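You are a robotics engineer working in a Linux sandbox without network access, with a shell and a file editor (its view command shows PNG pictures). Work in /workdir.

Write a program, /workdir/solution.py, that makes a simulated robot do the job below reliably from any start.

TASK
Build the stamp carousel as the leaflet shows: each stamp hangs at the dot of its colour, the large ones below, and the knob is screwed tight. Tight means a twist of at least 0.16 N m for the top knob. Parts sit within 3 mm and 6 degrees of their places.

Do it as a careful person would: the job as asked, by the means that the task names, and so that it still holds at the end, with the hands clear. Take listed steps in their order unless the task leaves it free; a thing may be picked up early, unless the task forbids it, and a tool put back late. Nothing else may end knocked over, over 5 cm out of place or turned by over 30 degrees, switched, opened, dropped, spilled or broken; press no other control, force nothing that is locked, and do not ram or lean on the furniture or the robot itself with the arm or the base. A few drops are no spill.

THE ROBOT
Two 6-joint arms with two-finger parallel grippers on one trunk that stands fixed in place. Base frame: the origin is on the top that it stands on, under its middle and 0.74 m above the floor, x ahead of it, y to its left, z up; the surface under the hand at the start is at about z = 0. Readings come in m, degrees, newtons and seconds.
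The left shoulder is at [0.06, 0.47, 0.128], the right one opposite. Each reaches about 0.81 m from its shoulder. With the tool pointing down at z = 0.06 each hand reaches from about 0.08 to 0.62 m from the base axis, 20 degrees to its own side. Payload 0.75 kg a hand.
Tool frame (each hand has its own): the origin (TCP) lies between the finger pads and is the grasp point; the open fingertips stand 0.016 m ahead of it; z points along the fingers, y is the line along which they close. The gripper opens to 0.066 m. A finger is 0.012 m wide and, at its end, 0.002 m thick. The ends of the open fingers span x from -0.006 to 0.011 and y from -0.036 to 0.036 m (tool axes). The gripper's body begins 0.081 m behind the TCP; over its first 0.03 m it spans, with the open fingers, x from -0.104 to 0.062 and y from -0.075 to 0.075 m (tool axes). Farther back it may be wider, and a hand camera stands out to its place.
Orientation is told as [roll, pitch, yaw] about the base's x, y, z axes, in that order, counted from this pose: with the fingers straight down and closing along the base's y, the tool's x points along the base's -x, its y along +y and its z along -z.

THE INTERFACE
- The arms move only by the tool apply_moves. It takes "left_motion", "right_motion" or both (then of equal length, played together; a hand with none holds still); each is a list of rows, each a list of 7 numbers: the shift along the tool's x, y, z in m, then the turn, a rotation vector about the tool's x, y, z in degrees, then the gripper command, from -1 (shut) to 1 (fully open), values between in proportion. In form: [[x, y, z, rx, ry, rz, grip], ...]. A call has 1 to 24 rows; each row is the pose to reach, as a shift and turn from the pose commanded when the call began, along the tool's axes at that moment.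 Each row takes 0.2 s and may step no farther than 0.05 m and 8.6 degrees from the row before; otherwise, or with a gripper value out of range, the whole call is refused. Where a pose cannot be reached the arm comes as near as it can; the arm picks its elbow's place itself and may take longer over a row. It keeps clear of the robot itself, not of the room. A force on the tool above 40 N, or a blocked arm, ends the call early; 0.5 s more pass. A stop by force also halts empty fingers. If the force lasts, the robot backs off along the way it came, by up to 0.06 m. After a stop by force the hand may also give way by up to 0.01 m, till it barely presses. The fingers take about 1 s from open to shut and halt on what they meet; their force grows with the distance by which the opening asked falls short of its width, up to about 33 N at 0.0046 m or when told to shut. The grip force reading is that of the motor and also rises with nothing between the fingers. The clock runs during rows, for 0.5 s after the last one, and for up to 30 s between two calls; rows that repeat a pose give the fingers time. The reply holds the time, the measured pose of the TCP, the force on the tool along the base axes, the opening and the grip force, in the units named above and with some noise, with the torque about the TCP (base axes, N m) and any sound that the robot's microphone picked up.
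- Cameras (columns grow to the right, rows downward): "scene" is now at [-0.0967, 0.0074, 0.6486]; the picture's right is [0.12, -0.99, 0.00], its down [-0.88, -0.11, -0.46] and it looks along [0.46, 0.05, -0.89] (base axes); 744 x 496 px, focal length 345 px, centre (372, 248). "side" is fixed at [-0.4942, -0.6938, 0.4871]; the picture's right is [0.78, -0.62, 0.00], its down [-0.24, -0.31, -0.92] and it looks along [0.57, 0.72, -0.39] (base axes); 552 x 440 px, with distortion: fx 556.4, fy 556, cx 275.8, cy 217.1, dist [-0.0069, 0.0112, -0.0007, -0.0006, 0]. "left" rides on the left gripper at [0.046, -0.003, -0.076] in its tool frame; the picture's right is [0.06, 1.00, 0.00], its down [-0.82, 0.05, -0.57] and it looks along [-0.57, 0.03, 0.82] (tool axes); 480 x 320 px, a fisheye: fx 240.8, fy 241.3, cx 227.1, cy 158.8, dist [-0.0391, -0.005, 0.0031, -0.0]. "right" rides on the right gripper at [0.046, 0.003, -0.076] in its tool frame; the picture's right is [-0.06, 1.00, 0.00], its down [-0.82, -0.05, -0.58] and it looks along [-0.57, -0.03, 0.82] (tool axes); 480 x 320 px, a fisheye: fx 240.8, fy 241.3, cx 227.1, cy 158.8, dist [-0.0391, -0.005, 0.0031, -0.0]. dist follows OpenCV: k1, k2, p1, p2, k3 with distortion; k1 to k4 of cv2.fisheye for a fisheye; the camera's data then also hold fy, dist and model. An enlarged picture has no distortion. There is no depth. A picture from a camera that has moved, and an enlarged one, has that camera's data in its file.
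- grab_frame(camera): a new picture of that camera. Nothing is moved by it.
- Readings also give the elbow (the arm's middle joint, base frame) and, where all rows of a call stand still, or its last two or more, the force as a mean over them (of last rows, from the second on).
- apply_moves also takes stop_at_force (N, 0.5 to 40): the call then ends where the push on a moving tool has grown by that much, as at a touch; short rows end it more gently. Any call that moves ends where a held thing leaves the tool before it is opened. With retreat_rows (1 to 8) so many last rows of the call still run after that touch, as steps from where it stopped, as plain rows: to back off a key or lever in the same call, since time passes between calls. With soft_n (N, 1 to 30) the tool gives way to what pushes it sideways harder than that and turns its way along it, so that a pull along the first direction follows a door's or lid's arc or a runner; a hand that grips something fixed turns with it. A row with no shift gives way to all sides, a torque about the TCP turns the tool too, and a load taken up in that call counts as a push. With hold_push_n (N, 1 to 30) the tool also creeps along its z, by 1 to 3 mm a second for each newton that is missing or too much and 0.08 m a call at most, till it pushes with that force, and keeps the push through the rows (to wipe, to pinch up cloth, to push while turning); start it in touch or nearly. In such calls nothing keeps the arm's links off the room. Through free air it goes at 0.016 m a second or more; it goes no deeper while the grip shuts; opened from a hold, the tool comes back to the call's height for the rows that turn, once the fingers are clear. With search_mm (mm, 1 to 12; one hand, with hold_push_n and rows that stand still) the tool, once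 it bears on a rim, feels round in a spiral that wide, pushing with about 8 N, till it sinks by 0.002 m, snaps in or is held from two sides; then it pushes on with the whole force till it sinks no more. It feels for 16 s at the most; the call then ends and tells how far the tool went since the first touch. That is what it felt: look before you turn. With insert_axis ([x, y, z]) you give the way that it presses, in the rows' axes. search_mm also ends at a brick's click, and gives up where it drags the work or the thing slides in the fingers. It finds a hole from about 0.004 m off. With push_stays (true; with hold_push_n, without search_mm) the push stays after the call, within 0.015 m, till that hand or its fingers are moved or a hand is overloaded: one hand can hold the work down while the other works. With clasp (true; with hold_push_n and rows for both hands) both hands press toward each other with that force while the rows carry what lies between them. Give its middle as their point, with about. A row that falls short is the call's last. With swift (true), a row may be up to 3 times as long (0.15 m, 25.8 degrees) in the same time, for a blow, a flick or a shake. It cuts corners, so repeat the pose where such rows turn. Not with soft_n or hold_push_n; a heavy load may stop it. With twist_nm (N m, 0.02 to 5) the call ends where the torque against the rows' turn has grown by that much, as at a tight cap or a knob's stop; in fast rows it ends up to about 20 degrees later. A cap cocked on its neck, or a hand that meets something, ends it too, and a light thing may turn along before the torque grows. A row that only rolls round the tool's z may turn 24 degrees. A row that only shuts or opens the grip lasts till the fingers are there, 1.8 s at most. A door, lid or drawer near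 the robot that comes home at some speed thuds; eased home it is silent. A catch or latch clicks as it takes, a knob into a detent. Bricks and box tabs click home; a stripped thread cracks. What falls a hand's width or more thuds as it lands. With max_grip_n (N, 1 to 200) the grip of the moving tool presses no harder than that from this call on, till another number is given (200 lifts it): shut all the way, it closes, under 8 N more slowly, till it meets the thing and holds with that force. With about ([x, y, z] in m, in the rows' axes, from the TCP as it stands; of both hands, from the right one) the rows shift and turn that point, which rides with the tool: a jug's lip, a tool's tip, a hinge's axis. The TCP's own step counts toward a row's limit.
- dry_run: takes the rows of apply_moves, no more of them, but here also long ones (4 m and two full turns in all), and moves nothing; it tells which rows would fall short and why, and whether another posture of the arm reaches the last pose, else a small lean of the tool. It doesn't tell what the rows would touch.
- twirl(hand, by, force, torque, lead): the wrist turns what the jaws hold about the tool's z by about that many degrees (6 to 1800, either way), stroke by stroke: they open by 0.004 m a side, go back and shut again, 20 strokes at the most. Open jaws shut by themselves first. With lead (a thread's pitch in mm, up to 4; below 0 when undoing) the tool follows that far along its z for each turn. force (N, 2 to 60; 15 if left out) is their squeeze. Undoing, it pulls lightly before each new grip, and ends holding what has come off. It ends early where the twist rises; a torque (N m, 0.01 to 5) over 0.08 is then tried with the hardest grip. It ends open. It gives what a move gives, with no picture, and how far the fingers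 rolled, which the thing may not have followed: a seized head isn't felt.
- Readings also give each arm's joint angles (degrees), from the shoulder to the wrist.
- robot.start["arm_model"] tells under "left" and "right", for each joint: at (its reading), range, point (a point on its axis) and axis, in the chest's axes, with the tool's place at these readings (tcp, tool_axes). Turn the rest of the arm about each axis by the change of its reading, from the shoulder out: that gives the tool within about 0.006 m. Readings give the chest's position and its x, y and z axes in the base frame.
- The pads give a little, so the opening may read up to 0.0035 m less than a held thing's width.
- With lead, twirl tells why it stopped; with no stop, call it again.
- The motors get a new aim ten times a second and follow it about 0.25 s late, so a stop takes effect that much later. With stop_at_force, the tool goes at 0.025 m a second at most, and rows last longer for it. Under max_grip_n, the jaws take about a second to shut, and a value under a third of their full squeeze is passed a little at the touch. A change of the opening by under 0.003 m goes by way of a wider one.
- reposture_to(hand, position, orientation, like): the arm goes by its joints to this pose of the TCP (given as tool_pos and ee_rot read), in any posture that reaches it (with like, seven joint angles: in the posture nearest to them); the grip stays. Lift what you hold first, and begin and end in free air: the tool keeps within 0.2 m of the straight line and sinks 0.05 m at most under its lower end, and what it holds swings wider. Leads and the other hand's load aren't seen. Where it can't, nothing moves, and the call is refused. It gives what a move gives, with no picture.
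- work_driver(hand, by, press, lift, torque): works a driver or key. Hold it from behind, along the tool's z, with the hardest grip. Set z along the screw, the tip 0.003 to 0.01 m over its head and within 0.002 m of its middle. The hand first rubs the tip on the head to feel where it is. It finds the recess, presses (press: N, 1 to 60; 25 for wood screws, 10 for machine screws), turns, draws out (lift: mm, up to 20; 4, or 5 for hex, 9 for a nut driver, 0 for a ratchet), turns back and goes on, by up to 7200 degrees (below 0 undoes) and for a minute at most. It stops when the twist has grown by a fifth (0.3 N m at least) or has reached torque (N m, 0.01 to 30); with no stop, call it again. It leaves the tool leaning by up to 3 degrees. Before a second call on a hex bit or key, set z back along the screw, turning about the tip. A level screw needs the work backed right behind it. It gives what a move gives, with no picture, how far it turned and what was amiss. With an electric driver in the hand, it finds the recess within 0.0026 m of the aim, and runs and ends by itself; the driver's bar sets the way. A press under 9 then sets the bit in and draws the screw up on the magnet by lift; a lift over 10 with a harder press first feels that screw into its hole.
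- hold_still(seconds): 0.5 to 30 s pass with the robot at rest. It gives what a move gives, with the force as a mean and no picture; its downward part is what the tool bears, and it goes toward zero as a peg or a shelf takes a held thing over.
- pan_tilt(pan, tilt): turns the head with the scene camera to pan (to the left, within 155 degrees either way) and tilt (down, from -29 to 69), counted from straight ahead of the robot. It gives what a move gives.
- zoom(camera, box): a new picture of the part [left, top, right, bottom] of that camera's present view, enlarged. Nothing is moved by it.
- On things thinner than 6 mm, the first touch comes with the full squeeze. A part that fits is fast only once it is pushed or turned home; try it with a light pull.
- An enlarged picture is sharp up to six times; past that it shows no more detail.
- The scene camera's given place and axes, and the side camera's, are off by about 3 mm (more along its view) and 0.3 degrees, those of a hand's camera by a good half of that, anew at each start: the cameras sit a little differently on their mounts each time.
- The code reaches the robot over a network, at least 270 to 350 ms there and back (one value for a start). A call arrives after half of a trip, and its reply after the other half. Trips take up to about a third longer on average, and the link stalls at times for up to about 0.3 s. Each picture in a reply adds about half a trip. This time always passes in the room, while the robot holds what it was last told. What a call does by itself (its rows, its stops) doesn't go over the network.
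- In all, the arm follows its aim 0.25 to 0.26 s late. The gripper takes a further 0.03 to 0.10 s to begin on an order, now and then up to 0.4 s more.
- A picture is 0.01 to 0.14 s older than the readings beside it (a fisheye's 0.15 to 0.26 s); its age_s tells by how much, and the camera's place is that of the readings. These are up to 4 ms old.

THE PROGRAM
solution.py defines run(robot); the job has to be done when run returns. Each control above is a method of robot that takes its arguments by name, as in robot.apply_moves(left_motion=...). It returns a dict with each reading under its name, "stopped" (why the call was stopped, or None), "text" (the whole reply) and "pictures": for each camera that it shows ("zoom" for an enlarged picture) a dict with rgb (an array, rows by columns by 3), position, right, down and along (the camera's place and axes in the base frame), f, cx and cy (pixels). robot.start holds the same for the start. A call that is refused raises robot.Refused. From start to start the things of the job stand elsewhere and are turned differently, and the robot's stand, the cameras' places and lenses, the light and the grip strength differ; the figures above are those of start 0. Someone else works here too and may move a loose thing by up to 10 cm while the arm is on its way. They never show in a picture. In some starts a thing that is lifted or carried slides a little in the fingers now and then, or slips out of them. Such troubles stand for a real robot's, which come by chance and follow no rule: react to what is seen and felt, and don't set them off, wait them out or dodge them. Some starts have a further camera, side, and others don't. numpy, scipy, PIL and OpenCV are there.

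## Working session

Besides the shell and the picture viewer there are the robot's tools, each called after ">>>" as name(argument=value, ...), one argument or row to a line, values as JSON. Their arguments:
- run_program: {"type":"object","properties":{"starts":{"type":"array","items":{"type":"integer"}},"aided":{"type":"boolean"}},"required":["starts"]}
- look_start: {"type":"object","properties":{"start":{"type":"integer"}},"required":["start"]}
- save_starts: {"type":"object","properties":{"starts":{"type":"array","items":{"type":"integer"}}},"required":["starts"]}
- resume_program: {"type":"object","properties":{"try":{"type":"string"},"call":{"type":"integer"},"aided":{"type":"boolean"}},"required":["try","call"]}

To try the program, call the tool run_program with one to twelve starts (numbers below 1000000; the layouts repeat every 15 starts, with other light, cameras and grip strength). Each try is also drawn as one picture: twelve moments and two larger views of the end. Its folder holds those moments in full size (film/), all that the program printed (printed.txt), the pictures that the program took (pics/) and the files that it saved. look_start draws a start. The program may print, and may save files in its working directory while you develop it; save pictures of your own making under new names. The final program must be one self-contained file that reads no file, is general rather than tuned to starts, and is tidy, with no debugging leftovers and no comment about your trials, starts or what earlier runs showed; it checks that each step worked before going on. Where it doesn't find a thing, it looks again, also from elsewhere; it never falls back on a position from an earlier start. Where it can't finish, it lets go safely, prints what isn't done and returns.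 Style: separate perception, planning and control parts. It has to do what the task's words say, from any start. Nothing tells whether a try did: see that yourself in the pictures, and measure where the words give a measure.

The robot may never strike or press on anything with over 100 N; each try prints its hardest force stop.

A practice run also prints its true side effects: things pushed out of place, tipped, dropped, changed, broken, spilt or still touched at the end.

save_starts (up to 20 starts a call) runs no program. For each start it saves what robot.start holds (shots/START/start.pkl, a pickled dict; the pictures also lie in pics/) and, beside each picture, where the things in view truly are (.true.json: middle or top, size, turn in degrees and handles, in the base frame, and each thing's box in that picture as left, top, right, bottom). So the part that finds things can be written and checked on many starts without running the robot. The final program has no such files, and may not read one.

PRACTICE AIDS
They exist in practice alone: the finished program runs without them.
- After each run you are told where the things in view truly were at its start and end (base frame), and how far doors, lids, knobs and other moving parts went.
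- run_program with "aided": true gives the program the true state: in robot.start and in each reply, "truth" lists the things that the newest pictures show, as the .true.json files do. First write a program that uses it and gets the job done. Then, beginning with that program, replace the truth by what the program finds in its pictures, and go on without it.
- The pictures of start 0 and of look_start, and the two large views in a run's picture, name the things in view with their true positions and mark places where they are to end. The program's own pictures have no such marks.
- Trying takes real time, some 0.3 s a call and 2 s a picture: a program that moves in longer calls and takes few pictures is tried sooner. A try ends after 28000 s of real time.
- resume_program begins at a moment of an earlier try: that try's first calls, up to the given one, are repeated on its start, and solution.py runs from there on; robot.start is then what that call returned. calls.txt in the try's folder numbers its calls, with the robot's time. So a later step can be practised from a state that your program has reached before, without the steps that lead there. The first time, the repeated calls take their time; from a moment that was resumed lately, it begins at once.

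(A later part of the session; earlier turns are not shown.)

```bash
cd /workdir && cat src/45_belief.py src/50_survey.py
```

```text
# =============================================================================
# Perception: one joint estimate of where cameras, hands and parts truly are
# =============================================================================


class Belief:
    """A Kalman filter over the small errors of all frames."""

    def __init__(self):
        self.cov = np.zeros((0, 0))
        self.frames = []

    def enrol(self, frame, cov):
        """Adds a frame; where its errors stand in the state."""
        self.frames.append(frame)
        self.cov = block_diag(self.cov, cov)
        return slice(len(self.cov) - len(cov), len(self.cov))

    def correct(self, slopes, step, before, after):
        """Shares out a measured step whose covariance went from before to after."""
        gain = self.cov @ slopes.T @ np.linalg.inv(before)
        self.cov -= gain @ (before - after) @ gain.T
        self.cov = (self.cov + self.cov.T) / 2
        for frame in self.frames:
            frame.absorb(gain[frame.span] @ step)


class Anchor:
    """A frame that is taken as exactly known."""

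    def __init__(self, belief, pose):
        self.belief, self.pose = belief, pose

    @property
    def reading(self):
        return self.pose

    def note(self, reading):
        self.pose = reading

    def slopes(self, origin):
        return np.zeros((6, len(self.belief.cov)))


class Frame:
    """A pose in a parent frame, known to within a covariance."""

    def __init__(self, parent, local, cov):
        self.belief, self.parent, self.local = parent.belief, parent, local
        self.span = self.belief.enrol(self, cov)

    @property
    def pose(self):
        return self.parent.pose @ self.local

    def slopes(self, origin):
        """How this frame shifts, and turns about origin, with the errors of the whole state."""
        slopes = self.parent.slopes(origin)
        slopes[:, self.span] += carry_twist(self.pose.p, origin) @ turn_twist(self.parent.pose.R)
        return slopes

    def absorb(self, step):
        self.local = self.local.moved(step)

    def loosen(self, cov):
        """Adds doubt, given in the base's axes."""
        back = turn_twist(self.parent.pose.R.T)
        self.belief.cov[self.span, self.span] += back @ cov @ back.T

    def place(self, parent, local, cov):
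        """Starts afresh at a pose."""
        self.parent, self.local = parent, local
        self.belief.cov[self.span] = self.belief.cov[:, self.span] = 0
        self.loosen(cov)

    def attach(self, parent):
        """Stays where it is, and moves with another parent from now on."""
        pose = self.pose
        change = np.eye(len(self.belief.cov))
        change[self.span] = turn_twist(parent.pose.R.T) @ (self.slopes(pose.p)
                                                           - parent.slopes(pose.p))
        self.belief.cov = change @ self.belief.cov @ change.T
        self.parent, self.local = parent, parent.pose.inv() @ pose


class Tool:
    """Where a hand truly is, given the motors' angles q.

    Its errors: six joint offsets, and a passing one (play in the gears) that fades as it travels.
    """

    PASSING = spread(0.8, 0.25)

    def __init__(self, belief, start, hand):
        self.belief, self.hand, self.chain = belief, hand, Chain(start, hand)
        self.offsets, self.passing = np.zeros((2, 6))
        doubt = np.diag((np.array([0.8, 0.8, 0.8, 2, 2, 2.5]) * DEG) ** 2)
        self.span = belief.enrol(self, block_diag(doubt, self.PASSING))
        self.reading = self.q = self.width = None
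        self.read(start)

    def read(self, reply):
        angles = Rotation.from_euler("xyz", reply[f"{self.hand}_ee_rot"], degrees=True)
        self.note(Pose(reply[f"{self.hand}_tool_pos"], angles.as_matrix() @ TOOL_DOWN))
        self.width = reply[f"{self.hand}_width"]

    def note(self, reading):
        step = (self.reading or reading).step_to(reading)
        self.reading, self.q = reading, self.chain.joints(reading)
        kept = np.exp(-(norm(step[:3]) + 0.1 * norm(step[3:]) + 3 * MM) / 0.08)
        span, cov = slice(self.span.start + 6, self.span.stop), self.belief.cov
        self.passing *= kept
        cov[span] *= kept
        cov[:, span] *= kept
        cov[span, span] += (1 - kept ** 2) * self.PASSING

    @property
    def pose(self):
        return self.pose_at(self.q)

    def pose_at(self, q):
        return self.chain.pose(q + self.offsets).moved(self.passing)

    def joints(self, pose):
        return self.chain.joints(pose.moved(-self.passing)) - self.offsets

    def slopes(self, origin):
        slopes = np.zeros((6, len(self.belief.cov)))
        slopes[:, self.span] = np.c_[self.chain.jacobian(self.q + self.offsets), np.eye(6)]
        return carry_twist(self.pose.p, origin) @ slopes

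    def absorb(self, step):
        self.offsets += step[:6]
        self.passing += step[6:]


class Camera(Frame):
    """A camera on the head or on a hand, which sits a little differently from what is told."""

    def __init__(self, robot, name, carrier, cov):
        self.robot, self.name = robot, name
        self.lens = View(robot.start["pictures"][name], self)
        self.told_mount = carrier.reading.inv() @ self.lens.pose
        super().__init__(carrier, self.told_mount, cov)
        pixels = self.lens.rgb[::4, ::4].reshape(-1, 3)
        pixels = pixels[pixels.max(1) < 250]
        self.white = np.median(pixels[pixels.min(1) >= np.percentile(pixels.min(1), 85)], axis=0)

    def view(self, points=None, margin=0.0):
        """A new picture; with points, one enlarged to show them and margin metres round them."""
        if points is None:
            picture = self.robot.grab_frame(camera=self.name)["pictures"][self.name]
        else:
            self.lens.pose = self.pose
            aspect = self.lens.size[0] / self.lens.size[1] if self.lens.fisheye is None else 1
            box = box_round(self.lens, points, margin, aspect)
            picture = self.robot.zoom(camera=self.name, box=box)["pictures"]["zoom"]
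        view = View(picture, self)
        self.parent.note(view.pose @ self.told_mount.inv())
        view.pose = self.pose
        return view


# =============================================================================
# Perception: finding parts on the table
# =============================================================================


def likely_places(view, shape, stance, middle, reach, count):
    """The poses, shifted from stance to within reach of middle, that lie best on the edges."""
    pitch, cell = max(2 * MM, shape.size / 25 if shape.size < 0.2 else 4 * MM), 40
    cells = int(np.ceil(2 * reach / (pitch * cell)))
    ticks = (np.arange(cells * cell) - (cells * cell - 1) / 2) * pitch
    grid = flat(middle) + np.dstack([*np.meshgrid(ticks, ticks), np.zeros((len(ticks),) * 2)])
    blur = max(1.0, 0.6 * pitch * view.focal[0] / norm(middle - view.pose.p))
    field = cv2.GaussianBlur(view.ridges, (0, 0), blur) * blur * 2.5
    field[[0, -1]] = field[:, [0, -1]] = 0
    score = np.zeros(grid.shape[:2], np.float32)
    for row, column in itertools.product(range(0, len(ticks), cell), repeat=2):
        window = np.s_[row:row + cell, column:column + cell]
        centre = grid[window].mean((0, 1))
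        outline = Outline(view, [(shape, stance + centre)])
        if len(outline) < 30:
            continue
        chosen = np.linspace(0, len(outline) - 1, 60).astype(int)
        pixels = view.project(outline.points[chosen, None] + (grid[window] - centre).reshape(-1, 3))
        nx, ny = outline.normals[chosen].T
        match = np.einsum("nmk,kn->nm", sample(field, pixels), [nx * nx - ny * ny, 2 * nx * ny])
        score[window] = np.clip(match, 0, 0.8).mean(0).reshape(cell, cell)
    peaks = (score >= cv2.dilate(score, np.ones((9, 9)))) & (abs(grid - flat(middle)) < reach).all(2)
    return [(score[peaks][k], stance + grid[peaks][k]) for k in np.argsort(-score[peaks])[:count]]


class Part(Frame):
    """A thing of the job. It is lost, loose on the table, held by a hand, or fitted to its bearer."""

    def __init__(self, table, kind, bearer=None, colour=None):
        super().__init__(table, Pose(), np.zeros((6, 6)))
        self.kind, self.shape, self.bearer = kind, kind.shape, bearer
        self.colour = colour or kind.colours[0]
        self.name = f"{colour} {kind.name}" if colour else kind.name
        self.lost = True

    @property
    def loose(self):
        return not self.lost and isinstance(self.parent, Anchor)

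    @property
    def held(self):
        return isinstance(self.parent, Tool)

    @property
    def fitted(self):
        return self.parent is self.bearer

    @property
    def standing(self):
        return self.pose.tilt < 40 * DEG

    @property
    def middle(self):
        return self.pose(self.shape.middle)

    @property
    def skin(self):
        return self.pose(self.shape.skin)

    @property
    def handle(self):
        """The point by which it is gripped."""
        return self.pose(UP * self.kind.grip_height * MM)

    @property
    def seat(self):
        """The pose in which it is to be let go."""
        if isinstance(self.bearer, Wheel):
            return self.bearer.pose @ Pose(self.bearer.hook(self))
        return self.bearer.pose @ Pose(UP * self.kind.seat * MM)

    @property
    def misfit(self):
        """How far its handle is from where it is to be let go."""
        return self.handle - self.seat(UP * self.kind.grip_height * MM)

    def sway(self, shift, angle):
        """Covariance of a shift, and a turn about the handle."""
        carry = carry_twist(self.handle, self.pose.p)
        return carry @ spread(shift, angle) @ carry.T

    def turn_over(self):
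        """Counts the other end of a sleeve as its top."""
        self.local = self.local @ Pose(2 * self.shape.middle, turn([np.pi, 0, 0]))
        self.loosen(spread(1, 1))


class Wheel(Part):
    """A wheel with the stamps that belong on it; dots tells each slot's colour."""

    def __init__(self, table, kind, bearer, stamp_kind):
        super().__init__(table, kind, bearer)
        self.stamps = [Part(table, stamp_kind, self, colour) for colour in stamp_kind.colours]
        self.dots, self.dots_known = list(stamp_kind.colours), False
        self.plate = self.shape.pieces["plate"]

    def slot(self, stamp):
        """The direction of a stamp's slot in the wheel's frame."""
        return heading(2 * np.pi * self.dots.index(stamp.colour) / len(self.dots))

    def hook(self, stamp):
        """Where a stamp hangs, in the wheel's frame."""
        return self.slot(stamp) * self.plate.seat + UP * (self.plate.thick - HEAD_BOTTOM)

    def holds(self, stamp):
        """Whether a stamp hangs straight at the end of its slot."""
        return (stamp.fitted and norm(stamp.misfit[:2]) < 2.3 * MM
                and abs(stamp.misfit[2]) < 3 * MM and stamp.local.tilt < 4.5 * DEG)

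    def spin(self, angle):
        self.local = self.local @ Pose(R=turn(UP * angle))

    def read_dots(self, view, outline):
        """Learns the dots' colours; later, tells from them whether it has spun by whole slots."""
        count = len(self.dots)
        unlike = np.zeros((count, count))
        for k in range(count):
            rim = self.shape.pieces[f"dot{k}"].points
            if (outline.names == f"dot{k}").sum() >= 0.9 * len(rim):
                seen = view.paint(self.pose(rim.mean(0)), 2.5 * MM)
                unlike[k] = [colour_gap(seen, name) for name in self.dots]
        if not self.dots_known:
            self.dots = [self.dots[k] for k in linear_sum_assignment(unlike)[1]]
            self.dots_known = True
            return False
        costs = np.array([np.trace(np.roll(unlike, -k, axis=1)) for k in range(count)])
        spun = int(np.argmin(costs)) if costs.min() < costs[0] - 0.25 else 0
        self.spin(-2 * np.pi * spun / count)
        return spun > 0


class World:
    """Everything that is known about the robot's hands, its cameras and the parts."""

    TILE = 0.16
    TILES = [np.array([x, y, 0.0]) for x in (0.11, -0.03, 0.36) for y in (0, -0.24, 0.24, -0.48, 0.48)]

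    def __init__(self, robot):
        self.belief = Belief()
        self.table = table = Anchor(self.belief, Pose())
        self.tools = {hand: Tool(self.belief, robot.start, hand) for hand in ("left", "right")}
        self.cameras = {hand: Camera(robot, hand, tool, spread(2, 0.2))
                        for hand, tool in self.tools.items()}
        head = Anchor(self.belief, View(robot.start["pictures"]["scene"]).pose)
        self.overhead = Camera(robot, "scene", head, spread([3, 3, 6], 0.35))
        self.fixtures = list(MAST)
        self.foot, self.leaflet = Part(table, FOOT), Part(table, LEAFLET)
        self.short_sleeve, self.long_sleeve, self.knob = (
            Part(table, kind, self.foot) for kind in (SHORT_SLEEVE, LONG_SLEEVE, KNOB))
        self.large_wheel = Wheel(table, LARGE_WHEEL, self.foot, LARGE_STAMP)
        self.small_wheel = Wheel(table, SMALL_WHEEL, self.foot, SMALL_STAMP)
        self.wheels = [self.large_wheel, self.small_wheel]
        self.parts = [frame for frame in self.belief.frames if isinstance(frame, Part)]
        self.kit = [part for part in self.parts if part is not self.leaflet]

    def solids(self, without=()):
        """(shape, pose) of the fixtures, the hands and the parts whose place is known."""
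        hands = [(hand_shape(tool.width), tool.pose) for tool in self.tools.values()
                 if tool not in without]
        return self.fixtures + hands + [(part.shape, part.pose) for part in self.parts
                                        if not part.lost and part not in without]

    def lose(self, part):
        part.place(self.table, part.pose, np.zeros((6, 6)))
        part.lost = True

    @property
    def missing(self):
        return [part for part in self.kit if part.lost]

    # -- following parts that are roughly where they are expected

    def screens(self, view, middle, size, without=()):
        """The solids that may hide some of a ball in a view."""
        tool = view.camera.parent
        solids = self.solids([tool, *without])
        if isinstance(tool, Tool):
            solids.append((Fingers(tool.width), tool.pose))
        ray = middle - view.pose.p
        return [(shape, pose) for shape, pose in solids
                for other in [pose(shape.middle) - view.pose.p]
                if norm(other) - shape.size < norm(ray) + size
                and norm(unit(other) - unit(ray)) < size / norm(ray) + shape.size / norm(other)]

    def relate(self, view, frames, origin, size):
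        """How frames move against the camera with the state's errors, and the doubt of that."""
        slopes = np.mean([f.slopes(origin) for f in frames], axis=0) - view.camera.slopes(origin)
        ray = origin - view.pose.p
        doubt = slopes @ self.belief.cov @ slopes.T + spread(0.2, 0.4 * MM / size / DEG)
        doubt[:3, :3] += np.outer(ray, ray) * (0.3 * MM / size) ** 2
        return slopes, doubt

    def accept(self, view, frames, fit, size):
        """Takes a fit into the belief."""
        slopes, before = self.relate(view, frames, fit.guess.p, size)
        after = np.linalg.inv(np.linalg.inv(before) + fit.info)
        step = after @ np.linalg.solve(fit.cov, fit.step)
        self.belief.correct(slopes, step, before, after)
        view.pose = view.camera.pose

    def sight(self, view, *parts, slack=None, least=0.55):
        """Fits parts to a view as one group; the fit, or None if they don't show there.

        slack is a further doubt about a single part, tried if it shows poorly where it should be.
        """
        guess = Pose(np.mean([part.pose.p for part in parts], axis=0))
        middle = np.mean([part.middle for part in parts], axis=0)
        size = max(norm(part.middle - middle) + part.shape.size for part in parts)
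        things = [(part.shape, part.pose + -guess.p) for part in parts]
        screens = self.screens(view, middle, size, parts)
        doubt = self.relate(view, parts, guess.p, size)[1]
        fit = fit_pose(view, things, guess, doubt, screens)
        strained = fit.step @ np.linalg.solve(doubt, fit.step) > 20
        if slack is not None and (fit.share < 0.75 or strained):
            other = fit_pose(view, things, guess, doubt + slack, screens, tries=5)
            if other.share >= max(least, fit.share + (-0.02 if strained else 0.08)):
                parts[0].loosen(slack)
                fit = other
        if fit.share < least or fit.support < 25:
            return None
        self.accept(view, parts, fit, size)
        return fit

    def match(self, view, part, pose, cov, without=()):
        """Fits a part near a pose in a view, without taking it into the belief."""
        screens = self.screens(view, pose(part.shape.middle), part.shape.size, [part, *without])
        return fit_pose(view, [(part.shape, Pose())], pose, cov, screens, tries=1)

    def take_stock(self, parts):
        """Counts those parts as lost that the head no longer sees at their places."""
        view = parts and self.overhead.view(np.vstack([part.skin for part in parts]), 0.01)
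        gone = [part for part in parts
                if self.match(view, part, part.pose, spread([2.5, 2.5, 2], 1)).share < 0.5]
        for part in gone:
            self.lose(part)

    def sight_wheel(self, view, wheel):
        """Follows a wheel on the post; whether it shows, turned about as expected."""
        wheel.loosen(spread(0.05, [0.4, 0.4, 1]))
        self.foot.loosen(spread([0.3, 0.3, 0], 0))
        fit = self.sight(view, wheel, slack=spread(0.1, [0.5, 0.5, 5]), least=0.5)
        return bool(fit) and not wheel.read_dots(view, fit.outline)

    def review_carousel(self):
        """Finds the foot and the wheels on it again, after they may have been pushed or spun."""
        view = self.overhead.view(self.foot.skin, 0.04)
        self.foot.loosen(spread([1, 1, 0], 0))
        self.sight(view, self.foot, slack=spread([8, 8, 0], 0))
        for wheel in reversed(self.wheels):
            if wheel.fitted:
                best = max((self.match(view, wheel, wheel.pose @ stance, spread(2, [1, 1, 2]),
                                       wheel.stamps) for stance in wheel.kind.stances),
                           key=lambda fit: fit.support)
                wheel.spin(best.pose.yaw - wheel.pose.yaw)
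                wheel.read_dots(view, best.outline)
                self.sight_wheel(view, wheel)

    def sight_fingers(self, hand):
        """Finds how a hand's camera sits from the fingers in its picture."""
        tool = self.tools[hand]
        fingers = Fingers(tool.width)
        view = self.cameras[hand].view(tool.pose(fingers.edges(None)[0]), 3 * MM)
        fit = fit_pose(view, [(fingers, Pose())], tool.pose,
                       self.relate(view, [tool], tool.pose.p, 1.0)[1])
        if fit.share > 0.6:
            self.accept(view, [tool], fit, 1.0)
        return fit.share > 0.6

    # -- finding parts that may be anywhere

    def find_leaflet(self, view):
        """Finds the leaflet roughly, so that the hands can keep off it."""
        score, pose = max((place for stance in LEAFLET.stances for place in likely_places(
            view, LEAFLET.shape, stance, np.array([0.36, 0, 0]), 0.24, 1)), key=lambda p: p[0])
        self.leaflet.place(self.table, pose, np.zeros((6, 6)))
        self.leaflet.lost = score < 0.36

    def search_table(self, undisturbed=False):
        """Looks over the table for the missing parts, tile by tile."""
        tiles = list(self.TILES)
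        while tiles and self.missing:
            tiles.sort(key=lambda tile: 0 if undisturbed else norm(tile - self.missing[0].pose.p))
            middle = tiles.pop(0) + UP * BOARD_TOP * (1 if undisturbed else 0.5)
            view = self.overhead.view(middle + UP * 0.022, self.TILE + 0.01)
            self.spot(view, self.missing, middle, self.TILE, undisturbed)

    def search(self):
        """Looks for missing parts on their seats, on the table and on top of the wheels."""
        for part in self.missing:
            if part.bearer and not part.bearer.lost and norm(part.misfit[:2]) < 0.1:
                self.spot(self.overhead.view(part.seat(part.shape.skin), 0.02), [part],
                          part.seat.p, 0.006, undisturbed=True)
                if not part.lost:
                    part.attach(part.bearer)
        self.search_table()
        for wheel in self.wheels:
            if wheel.fitted and self.missing:
                self.spot(self.overhead.view(wheel.skin, 0.03), self.missing,
                          wheel.pose(UP * wheel.plate.thick), wheel.plate.radius + 0.02)

    def spot(self, view, parts, middle, reach, undisturbed=False):
        """Finds lost parts that rest at the level of middle, and within reach of it, in a view.

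        Undisturbed parts stand at just that level; others may lie, and be a little higher or lower.
        """
        for toppled in (False,) if undisturbed else (False, True):
            finds = []
            for kind in dict.fromkeys(part.kind for part in parts if part.lost):
                alike = [part for part in parts if part.lost and part.kind is kind]
                level, give = (0, 0.3) if kind is FOOT else (middle[2], 0.5 if undisturbed else 5)
                stances = [s + UP * level for s in (kind.toppled if toppled else kind.stances)]
                cov = spread([100, 100, give], [0.4 * give, 0.4 * give, 10 * (len(stances) > 1)])
                finds += [(self.merit(view, part, fit), part, fit, cov)
                          for fit in self.fits(view, alike, stances, middle, reach)
                          for part in alike]
            for merit, part, fit, cov in sorted(finds, key=lambda find: -find[0]):
                if merit > 0.58 and part.lost and self.vacant(fit.pose(part.shape.skin)):
                    self.enter(view, part, fit, cov)

    def fits(self, view, alike, stances, middle, reach):
        """Fits of parts of one kind at their likeliest places in a view."""
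        shape, count = alike[0].shape, len(alike) + 3 + len(stances) // 4
        places = [place for stance in stances
                  for place in likely_places(view, shape, stance, middle, reach, 16)]
        places = (pose for score, pose in sorted(places, key=lambda place: -place[0])
                  if score > 0.27 and self.vacant(pose(shape.skin)))
        angle = min(2.5 * MM / shape.size / DEG, 5)
        cov = spread([1.5, 1.5, 2], [angle / 3, angle / 3, angle])
        return [self.match(view, alike[0], pose, cov) for pose in itertools.islice(places, count)]

    def vacant(self, skin):
        """Whether a part with this surface would keep out of all that is known."""
        return gaps(skin, self.solids()).min() > -3.5 * MM

    @staticmethod
    def merit(view, part, fit):
        """How well a fit suits a part, by its edges and its colour."""
        if fit.support < 0.35 * len(part.shape.edges(fit.pose.inv()(view.pose.p))[0]):
            return 0
        if part.colour is None:
            return fit.share
        height = part.shape.middle[2] if "tube" in part.shape.pieces else part.kind.grip_height * MM
        seen = view.paint(fit.pose(UP * height), 0.35 * part.kind.grip_width * MM)
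        if min(part.kind.colours, key=lambda name: colour_gap(seen, name)) != part.colour:
            return 0
        return fit.share - colour_gap(seen, part.colour)

    def enter(self, view, part, fit, cov):
        """Takes a part as found."""
        part.place(self.table, fit.guess, cov)
        part.lost = False
        self.accept(view, [part], fit, part.shape.size)
        if isinstance(part, Wheel):
            part.read_dots(view, fit.outline)
```

```bash
cd /workdir && cat src/60_planning.py src/70_arm.py
```

```text
# =============================================================================
# Planning: grasps, routes and the order of the stamps
# =============================================================================

HOVER = UP * 0.03
UNFIT = 10.0


def opening_for(part):
    return (part.kind.grip_width + 15) * MM


def carrying(grasp, place, towards):
    """The tool's pose that has a part, held at grasp, at a place, with the hand facing towards."""
    stood = grasp.inv()
    spin = towards - bearing(np.cross(stood.R[:, 1], UP))
    return Pose(place.p, turn(swing(UP, place.axis)) @ turn(UP * spin)) @ stood


def joint_steps(chain, a, b, pitch, angle):
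    """Even steps from joint angles a to b, that one included."""
    count = int(max(norm(chain.pose(a).p - chain.pose(b).p) / pitch, abs(b - a).max() / angle)) + 1
    return [a + (b - a) * (k + 1) / count for k in range(count)]


class Planner:
    """Weighs poses and ways of one hand among the things as they now stand.

    A cost near 0 is comfortable; from UNFIT on, something would be hit or is out of reach.
    """

    ROOM_BEHIND = {"left": 0.165, "right": 0.27}
    BASE = Shape(plinth=Lathe([(104, 0), (104, 85)]), shoulder=Lathe([(35, 85), (35, 160)]))

    def __init__(self, world, hand, width=None, load=None, grasp=None, ignoring=(), margin=0.012):
        self.tool, self.margin = world.tools[hand], margin
        self.chain, self.room = self.tool.chain, self.ROOM_BEHIND[hand]
        self.solids = world.solids([self.tool, load, *ignoring])
        self.hand = hand_shape(width or self.tool.width).skin
        self.skin = self.hand
        if load is not None:
            self.grasp = grasp or load.local
            self.skin = np.vstack([self.hand, self.grasp(load.shape.skin)])

    def facing(self, point):
        return bearing(point - self.chain.shoulder)

    def strain(self, q):
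        """The cost of nearing joint limits, a straight wrist or elbow, or what is behind the arm."""
        slack = np.r_[np.minimum(q - self.chain.limits[:, 0], self.chain.limits[:, 1] - q),
                      q[4] - 10 * DEG, q[2] - self.chain.crook - 14 * DEG] / (5 * DEG)
        behind = self.chain.upper * np.sin(-q[1]) * abs(np.sin(q[0]))
        return (np.maximum(1 - np.r_[slack, (self.room - behind) / 0.02 + 0.5], 0) ** 2).sum()

    def costs(self, path):
        """The cost of each of some joint angles."""
        points = np.vstack([self.tool.pose_at(q)(self.skin) for q in path])
        gap = np.minimum(gaps(points, self.solids), 3 * points[:, 2] + 0.6 * self.margin)
        gap = gap.reshape(len(path), -1).min(1)
        read = np.vstack([self.chain.pose(q)(self.hand) for q in path]) - flat(self.chain.shoulder)
        own = self.BASE.gap(read).reshape(len(path), -1).min(1)
        return UNFIT * (np.maximum(1 - gap / self.margin, 0) ** 2
                        + np.maximum(0.7 - own / 0.014, 0) ** 2 + [self.strain(q) for q in path])

    def cost(self, *poses):
        """The cost of taking some poses, with a small liking for an unrolled wrist."""
        path = [self.tool.joints(pose) for pose in poses]
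        return self.costs(path).max() + 0.5 * path[0][3] ** 2 + 0.3 * path[0][5] ** 2

    def best_facing(self, *places):
        """The cost and the bearing with which the hand best has its load at some places."""
        bearings = self.facing(places[0].p) + np.arange(-120, 121, 15) * DEG
        return min((self.cost(*(carrying(self.grasp, place, towards) for place in places)), towards)
                   for towards in bearings)

    def best_goal(self, goals):
        """The cost, bearing and point that suit best to stand the load at one of some goals."""
        best = (np.inf, None, None)
        for dislike, point in sorted(goals, key=lambda goal: goal[0]):
            if dislike + 0.3 < best[0]:
                cost, towards = self.best_facing(Pose(point + UP * 2 * MM), Pose(point + HOVER))
                best = min(best, (cost + dislike, towards, point), key=lambda choice: choice[0])
        return best

    def route(self, goal):
        """Joint angles at the corners of the cheapest way to a pose, over what stands between."""
        def lifted(pose):
            out = unit(flat(pose.p - self.chain.shoulder))
            shifts = [UP * rise + out * away for rise in (0.025, 0.05, 0.08, 0.12, 0.18)
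                      for away in (0, 0.04, -0.05)]
            return [self.tool.joints(pose + shift) for shift in [0 * UP, *shifts]]

        def length(a, b):
            return norm(self.chain.pose(a).p - self.chain.pose(b).p)

        def leg(a, b):
            costs = self.costs(joint_steps(self.chain, a, b, 0.011, 6 * DEG))
            return length(a, b) + 0.1 * costs.sum()

        ups, downs = lifted(self.tool.pose), lifted(goal)
        start, end = ups[0], downs[0]
        ups = [(leg(start, q), q) for q in ups]
        downs = [(leg(end, q), q) for q in downs]
        best, least = None, np.inf
        for (first, a), (last, b) in sorted(itertools.product(ups, downs),
                                            key=lambda pair: pair[0][0] + pair[1][0]):
            if first + last + length(a, b) < least:
                cost = first + last + leg(a, b)
                if cost < least:
                    best, least = [a, b, end], cost
        return best


def grasps(part, facing, leans):
    """(dislike, tool's pose) for ways to take a part between level jaws."""
    axis = part.pose.axis
    if part.standing:
        lean_to = turn(swing(UP, axis))
        turns = [(0.15 * rank, lean_to @ leaning(facing + yaw * DEG, lean * DEG))
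                 for rank, lean in enumerate(leans) for yaw in range(-135, 136, 15)]
        pads = [(0, part.kind.pad), (1.2, part.kind.pad + [3 * MM, 0, 0])]
    else:
        turns = [(0.03 * abs(45 - lean), leaning(bearing(-side * axis), side * lean * DEG))
                 for side in (1, -1) for lean in (52, 42, 34, 26)]
        pads = [(0, np.array([3, 0, 12]) * MM)]
    return [(a + b, Pose(part.handle - R @ pad, R)) for a, R in turns for b, pad in pads]


def plan_grasp(world, hands, part, leans, goals=None):
    """The best (hand, tool's pose) to take a part, or None.

    Goals are (dislike, point); the part must then be fit to be stood at one of them.
    """
    options = []
    for hand in hands:
        planner = Planner(world, hand, opening_for(part), ignoring=[part], margin=0.008)
        options += [(dislike + planner.cost(pose, pose + HOVER), hand, pose)
                    for dislike, pose in grasps(part, planner.facing(part.handle), leans)]
    best, least = None, UNFIT
    for cost, hand, pose in sorted(options, key=lambda option: option[0])[:40]:
        if cost < least and goals:
            planner = Planner(world, hand, opening_for(part), part, pose.inv() @ part.pose)
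            cost += planner.best_goal(goals)[0]
        if cost < least:
            best, least = (hand, pose), cost
    return best


def lookouts(world, hand, point):
    """Poses from which a hand's camera sees a point on the table from different sides."""
    planner = Planner(world, hand, margin=0.025)
    for side in (0, 50, -50):
        towards = planner.facing(point) + side * DEG
        poses = (Pose(flat(point) - back * heading(towards) + UP * height, leaning(towards, 0))
                 for back, height in ((0.06, 0.1), (0.1, 0.11), (0.1, 0.17), (0.12, 0.23)))
        yield from itertools.islice((pose for pose in poses if planner.cost(pose) < 3), 1)


class Hanging:
    """Plans how a hand brings stamps to a wheel, turning it from one slot to the next."""

    ARC = 55 * DEG
    RAISED = 9 * MM

    def __init__(self, world, hand, wheel):
        self.world, self.wheel = world, wheel
        self.station = bearing(world.tools[hand].chain.shoulder - wheel.pose.p)
        base = wheel.stamps[0].shape.pieces["base"].r.max()
        self.outside = wheel.plate.radius + base + 8 * MM

    def angle(self, stamp):
        """How far a stamp's slot is turned from the side that faces the arm."""
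        return wrap(bearing(self.wheel.pose.R @ self.wheel.slot(stamp)) - self.station)

    def place(self, angle, radius, raised=RAISED):
        """A stamp's pose at an angle and radius, raised above the height at which it hangs."""
        level = Pose(self.wheel.pose.p, turn(swing(UP, self.wheel.pose.axis)))
        return level @ Pose(radius * heading(self.station + angle)
                            + UP * (self.wheel.plate.thick - HEAD_BOTTOM + raised))

    def entry_costs(self, stamp):
        """The cost of bringing a stamp up to its slot, as a function of that slot's angle."""
        solids = self.world.solids([stamp, self.wheel, *self.world.tools.values(),
                                    *(other for other in self.wheel.stamps if other.fitted)])
        angles = np.linspace(-1.3, 1.3, 29) * self.ARC
        least = [gaps(np.vstack([self.place(angle, radius)(stamp.shape.skin)
                                 for radius in (self.outside, self.wheel.plate.radius)]),
                      solids).min() for angle in angles]
        costs = UNFIT * np.maximum(1 - (np.array(least) - 0.003) / 0.009, 0) ** 2 + angles ** 2
        return lambda angle: np.interp(wrap(angle), angles, costs, *[UNFIT + abs(wrap(angle))] * 2)

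    def next_stamp(self, stamps):
        """The cost of the stamp whose slot stands best, and that stamp."""
        return min(((self.entry_costs(stamp)(self.angle(stamp)), stamp) for stamp in stamps),
                   key=lambda choice: choice[0])

    def crank(self, stamp):
        """The hung stamp by which best to turn the wheel for another stamp's slot, if any."""
        wanted = np.sign(self.angle(stamp)) * 0.5 * self.ARC
        hung = [other for other in self.wheel.stamps
                if other.fitted and abs(self.angle(other)) < 2 * self.ARC]
        return min(hung, key=lambda other: abs(self.angle(other) - wanted), default=None)

    def release_angle(self, stamp, later):
        """The angle to which to turn a stamp's slot so that one of the later ones stands well."""
        now = self.angle(stamp)
        slots = [(self.entry_costs(other), self.angle(other) - now) for other in later]
        return min(np.linspace(-self.ARC, self.ARC, 45), key=lambda angle: angle ** 2 + min(
            (cost(apart + angle) for cost, apart in slots), default=9 * (angle - now) ** 2))


# =============================================================================
# Control: one arm with its gripper and camera
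# =============================================================================

OPEN_WIDTH = 0.066


class Setback(Exception):
    """A step did not work as planned."""


class Arm:
    """Moves a hand to true poses, making up for sag and friction in the joints."""

    SAG = np.array([0, -0.165, -0.19, -0.5, -0.6, 0]) * DEG
    FRICTION = np.array([0.26, 0.14, 0.04, 0.05, 0.1, 0.12]) * DEG
    FRICTION_PER_LOAD = np.array([0, 0.078, 0.12, 0, 0, 0]) * DEG

    def __init__(self, robot, world, hand):
        self.robot, self.world, self.hand = robot, world, hand
        self.tool, self.camera = world.tools[hand], world.cameras[hand]
        self.chain = self.tool.chain
        self.command = self.tool.reading
        self.in_step = False
        self.opening = OPEN_WIDTH
        self.trim = np.zeros(6)
        self.twist = 0.0

    @property
    def pose(self):
        return self.tool.pose

    @property
    def load(self):
        return next((part for part in self.world.parts if part.parent is self.tool), None)

    def upheld(self, q, drive=0):
        """The angles to command so that joints that move in the sense of drive come to rest at q."""
        load = self.chain.loads(q)
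        return q + self.SAG * load + drive * (self.FRICTION + self.FRICTION_PER_LOAD * abs(load))

    def resync(self):
        """Makes the commanded pose known again; only in free air."""
        if not self.in_step:
            pose = self.chain.pose(self.upheld(self.tool.q))
            angles = Rotation.from_matrix(pose.R @ TOOL_DOWN).as_euler("xyz", degrees=True)
            self.tool.read(self.robot.reposture_to(hand=self.hand, position=pose.p.tolist(),
                                                   orientation=angles.tolist()))
            self.command, self.in_step = pose, True

    def send(self, commands, **options):
        """Plays poses as the motors read them, one row each."""
        for first in range(0, len(commands), 24):
            batch = commands[first:first + 24]
            steps = [self.command.inv() @ pose for pose in batch]
            grip = float(np.clip(2 * self.opening / OPEN_WIDTH - 1, -1, 1))
            rows = [[*s.p.tolist(), *(rotvec(s.R) / DEG).tolist(), grip] for s in steps]
            reply = self.robot.apply_moves(**{f"{self.hand}_motion": rows}, **options)
            self.command = batch[-1]
            self.heed(reply)

    def heed(self, reply):
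        """Notes a move's readings, and raises a setback if it was cut short or lost its load."""
        self.tool.read(reply)
        self.twist = -np.dot(reply[f"{self.hand}_ft_torque"], self.tool.reading.axis)
        if reply["stopped"]:
            self.command, self.in_step = self.chain.pose(self.upheld(self.tool.q)), False
        part = self.load
        if part and not self.feels(part):
            self.world.lose(part)
            self.grip(opening_for(part))
            raise Setback(f"the {part.name} slipped out of the {self.hand} hand")
        if reply["stopped"]:
            self.grip(self.opening)
            raise Setback(reply["stopped"])

    @contextmanager
    def leaving_by(self, way):
        """Backs the hand out through the poses of way() if what is done within fails."""
        try:
            yield
        except Setback:
            self.glide(*way())
            raise

    def follow(self, path, **options):
        """Goes through motor angles, one row each."""
        commands, last, drive = [self.command], self.tool.q, np.zeros(6)
        for q in path:
            drive = np.clip(drive + (q - last) / (0.04 * DEG), -1, 1)
            aim = self.chain.pose(self.upheld(q, drive) + self.trim)
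            commands += commands[-1].towards(aim, 0.045, 8.4 * DEG)
            last = q
        self.send(commands[1:], **options)

    def travel(self, goal, margin=0.015):
        """Goes to a pose by a way that keeps the hand and its load clear."""
        load = self.load
        width = self.tool.width if load else max(self.tool.width, self.opening)
        corners = Planner(self.world, self.hand, width, load, margin=margin).route(goal)
        self.follow([q for a, b in itertools.pairwise([self.tool.q, *corners])
                     if abs(b - a).max() > 1e-6
                     for q in joint_steps(self.chain, a, b, 0.025, 7 * DEG)])

    def glide(self, *poses, pace=0.008, **options):
        """Goes along straight lines through poses, at most pace metres a row."""
        self.follow([self.tool.joints(pose) for a, b in itertools.pairwise([self.pose, *poses])
                     for pose in a.towards(b, pace, 5 * DEG)], **options)

    def settle(self, pose, point, sideways, upright, tries=3):
        """Nudges a point of the tool to within so many mm of its place; how far off it stays."""
        goal = pose(point)
        for _ in range(tries):
            now = self.pose
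            miss, askew = goal - now(point), now.step_to(pose)[3:]
            if (norm(miss[:2]) < sideways * MM and abs(miss[2]) < upright * MM
                    and norm(askew) < 1.2 * DEG):
                break
            askew *= max(0, 1 - 0.25 * DEG / max(norm(askew), 1e-9))
            q = self.tool.joints(now.turned(askew, now(point)) + miss)
            self.follow([q])
            self.trim = np.clip(0.8 * self.trim + 0.2 * (q - self.tool.q), -0.3 * DEG, 0.3 * DEG)
        return norm(goal - self.pose(point))

    def roll(self, degrees):
        """Turns the wrist about the fingers' axis."""
        steps = np.linspace(0, degrees, 2 + int(abs(degrees) / 20))[1:]
        self.send([self.command @ Pose(R=turn(UP * step * DEG)) for step in steps])

    def grip(self, opening, force=None):
        self.opening = opening
        self.send([self.command], **({"max_grip_n": force} if force else {}))

    def feels(self, part):
        """Whether the fingers stand about as far apart as a part is wide."""
        return abs(self.tool.width / MM + 1 - part.kind.grip_width) < 4

    def holds_well(self):
        """Whether the load sits in the fingers about as it is meant to."""
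        part = self.load
        askew = np.arccos(-part.local.axis[2]) / DEG - part.kind.leans[0]
        slid = norm(self.pose.inv()(part.handle) - part.kind.pad)
        return isinstance(part, Wheel) or (abs(askew) < 22 and slid < 7 * MM)
```

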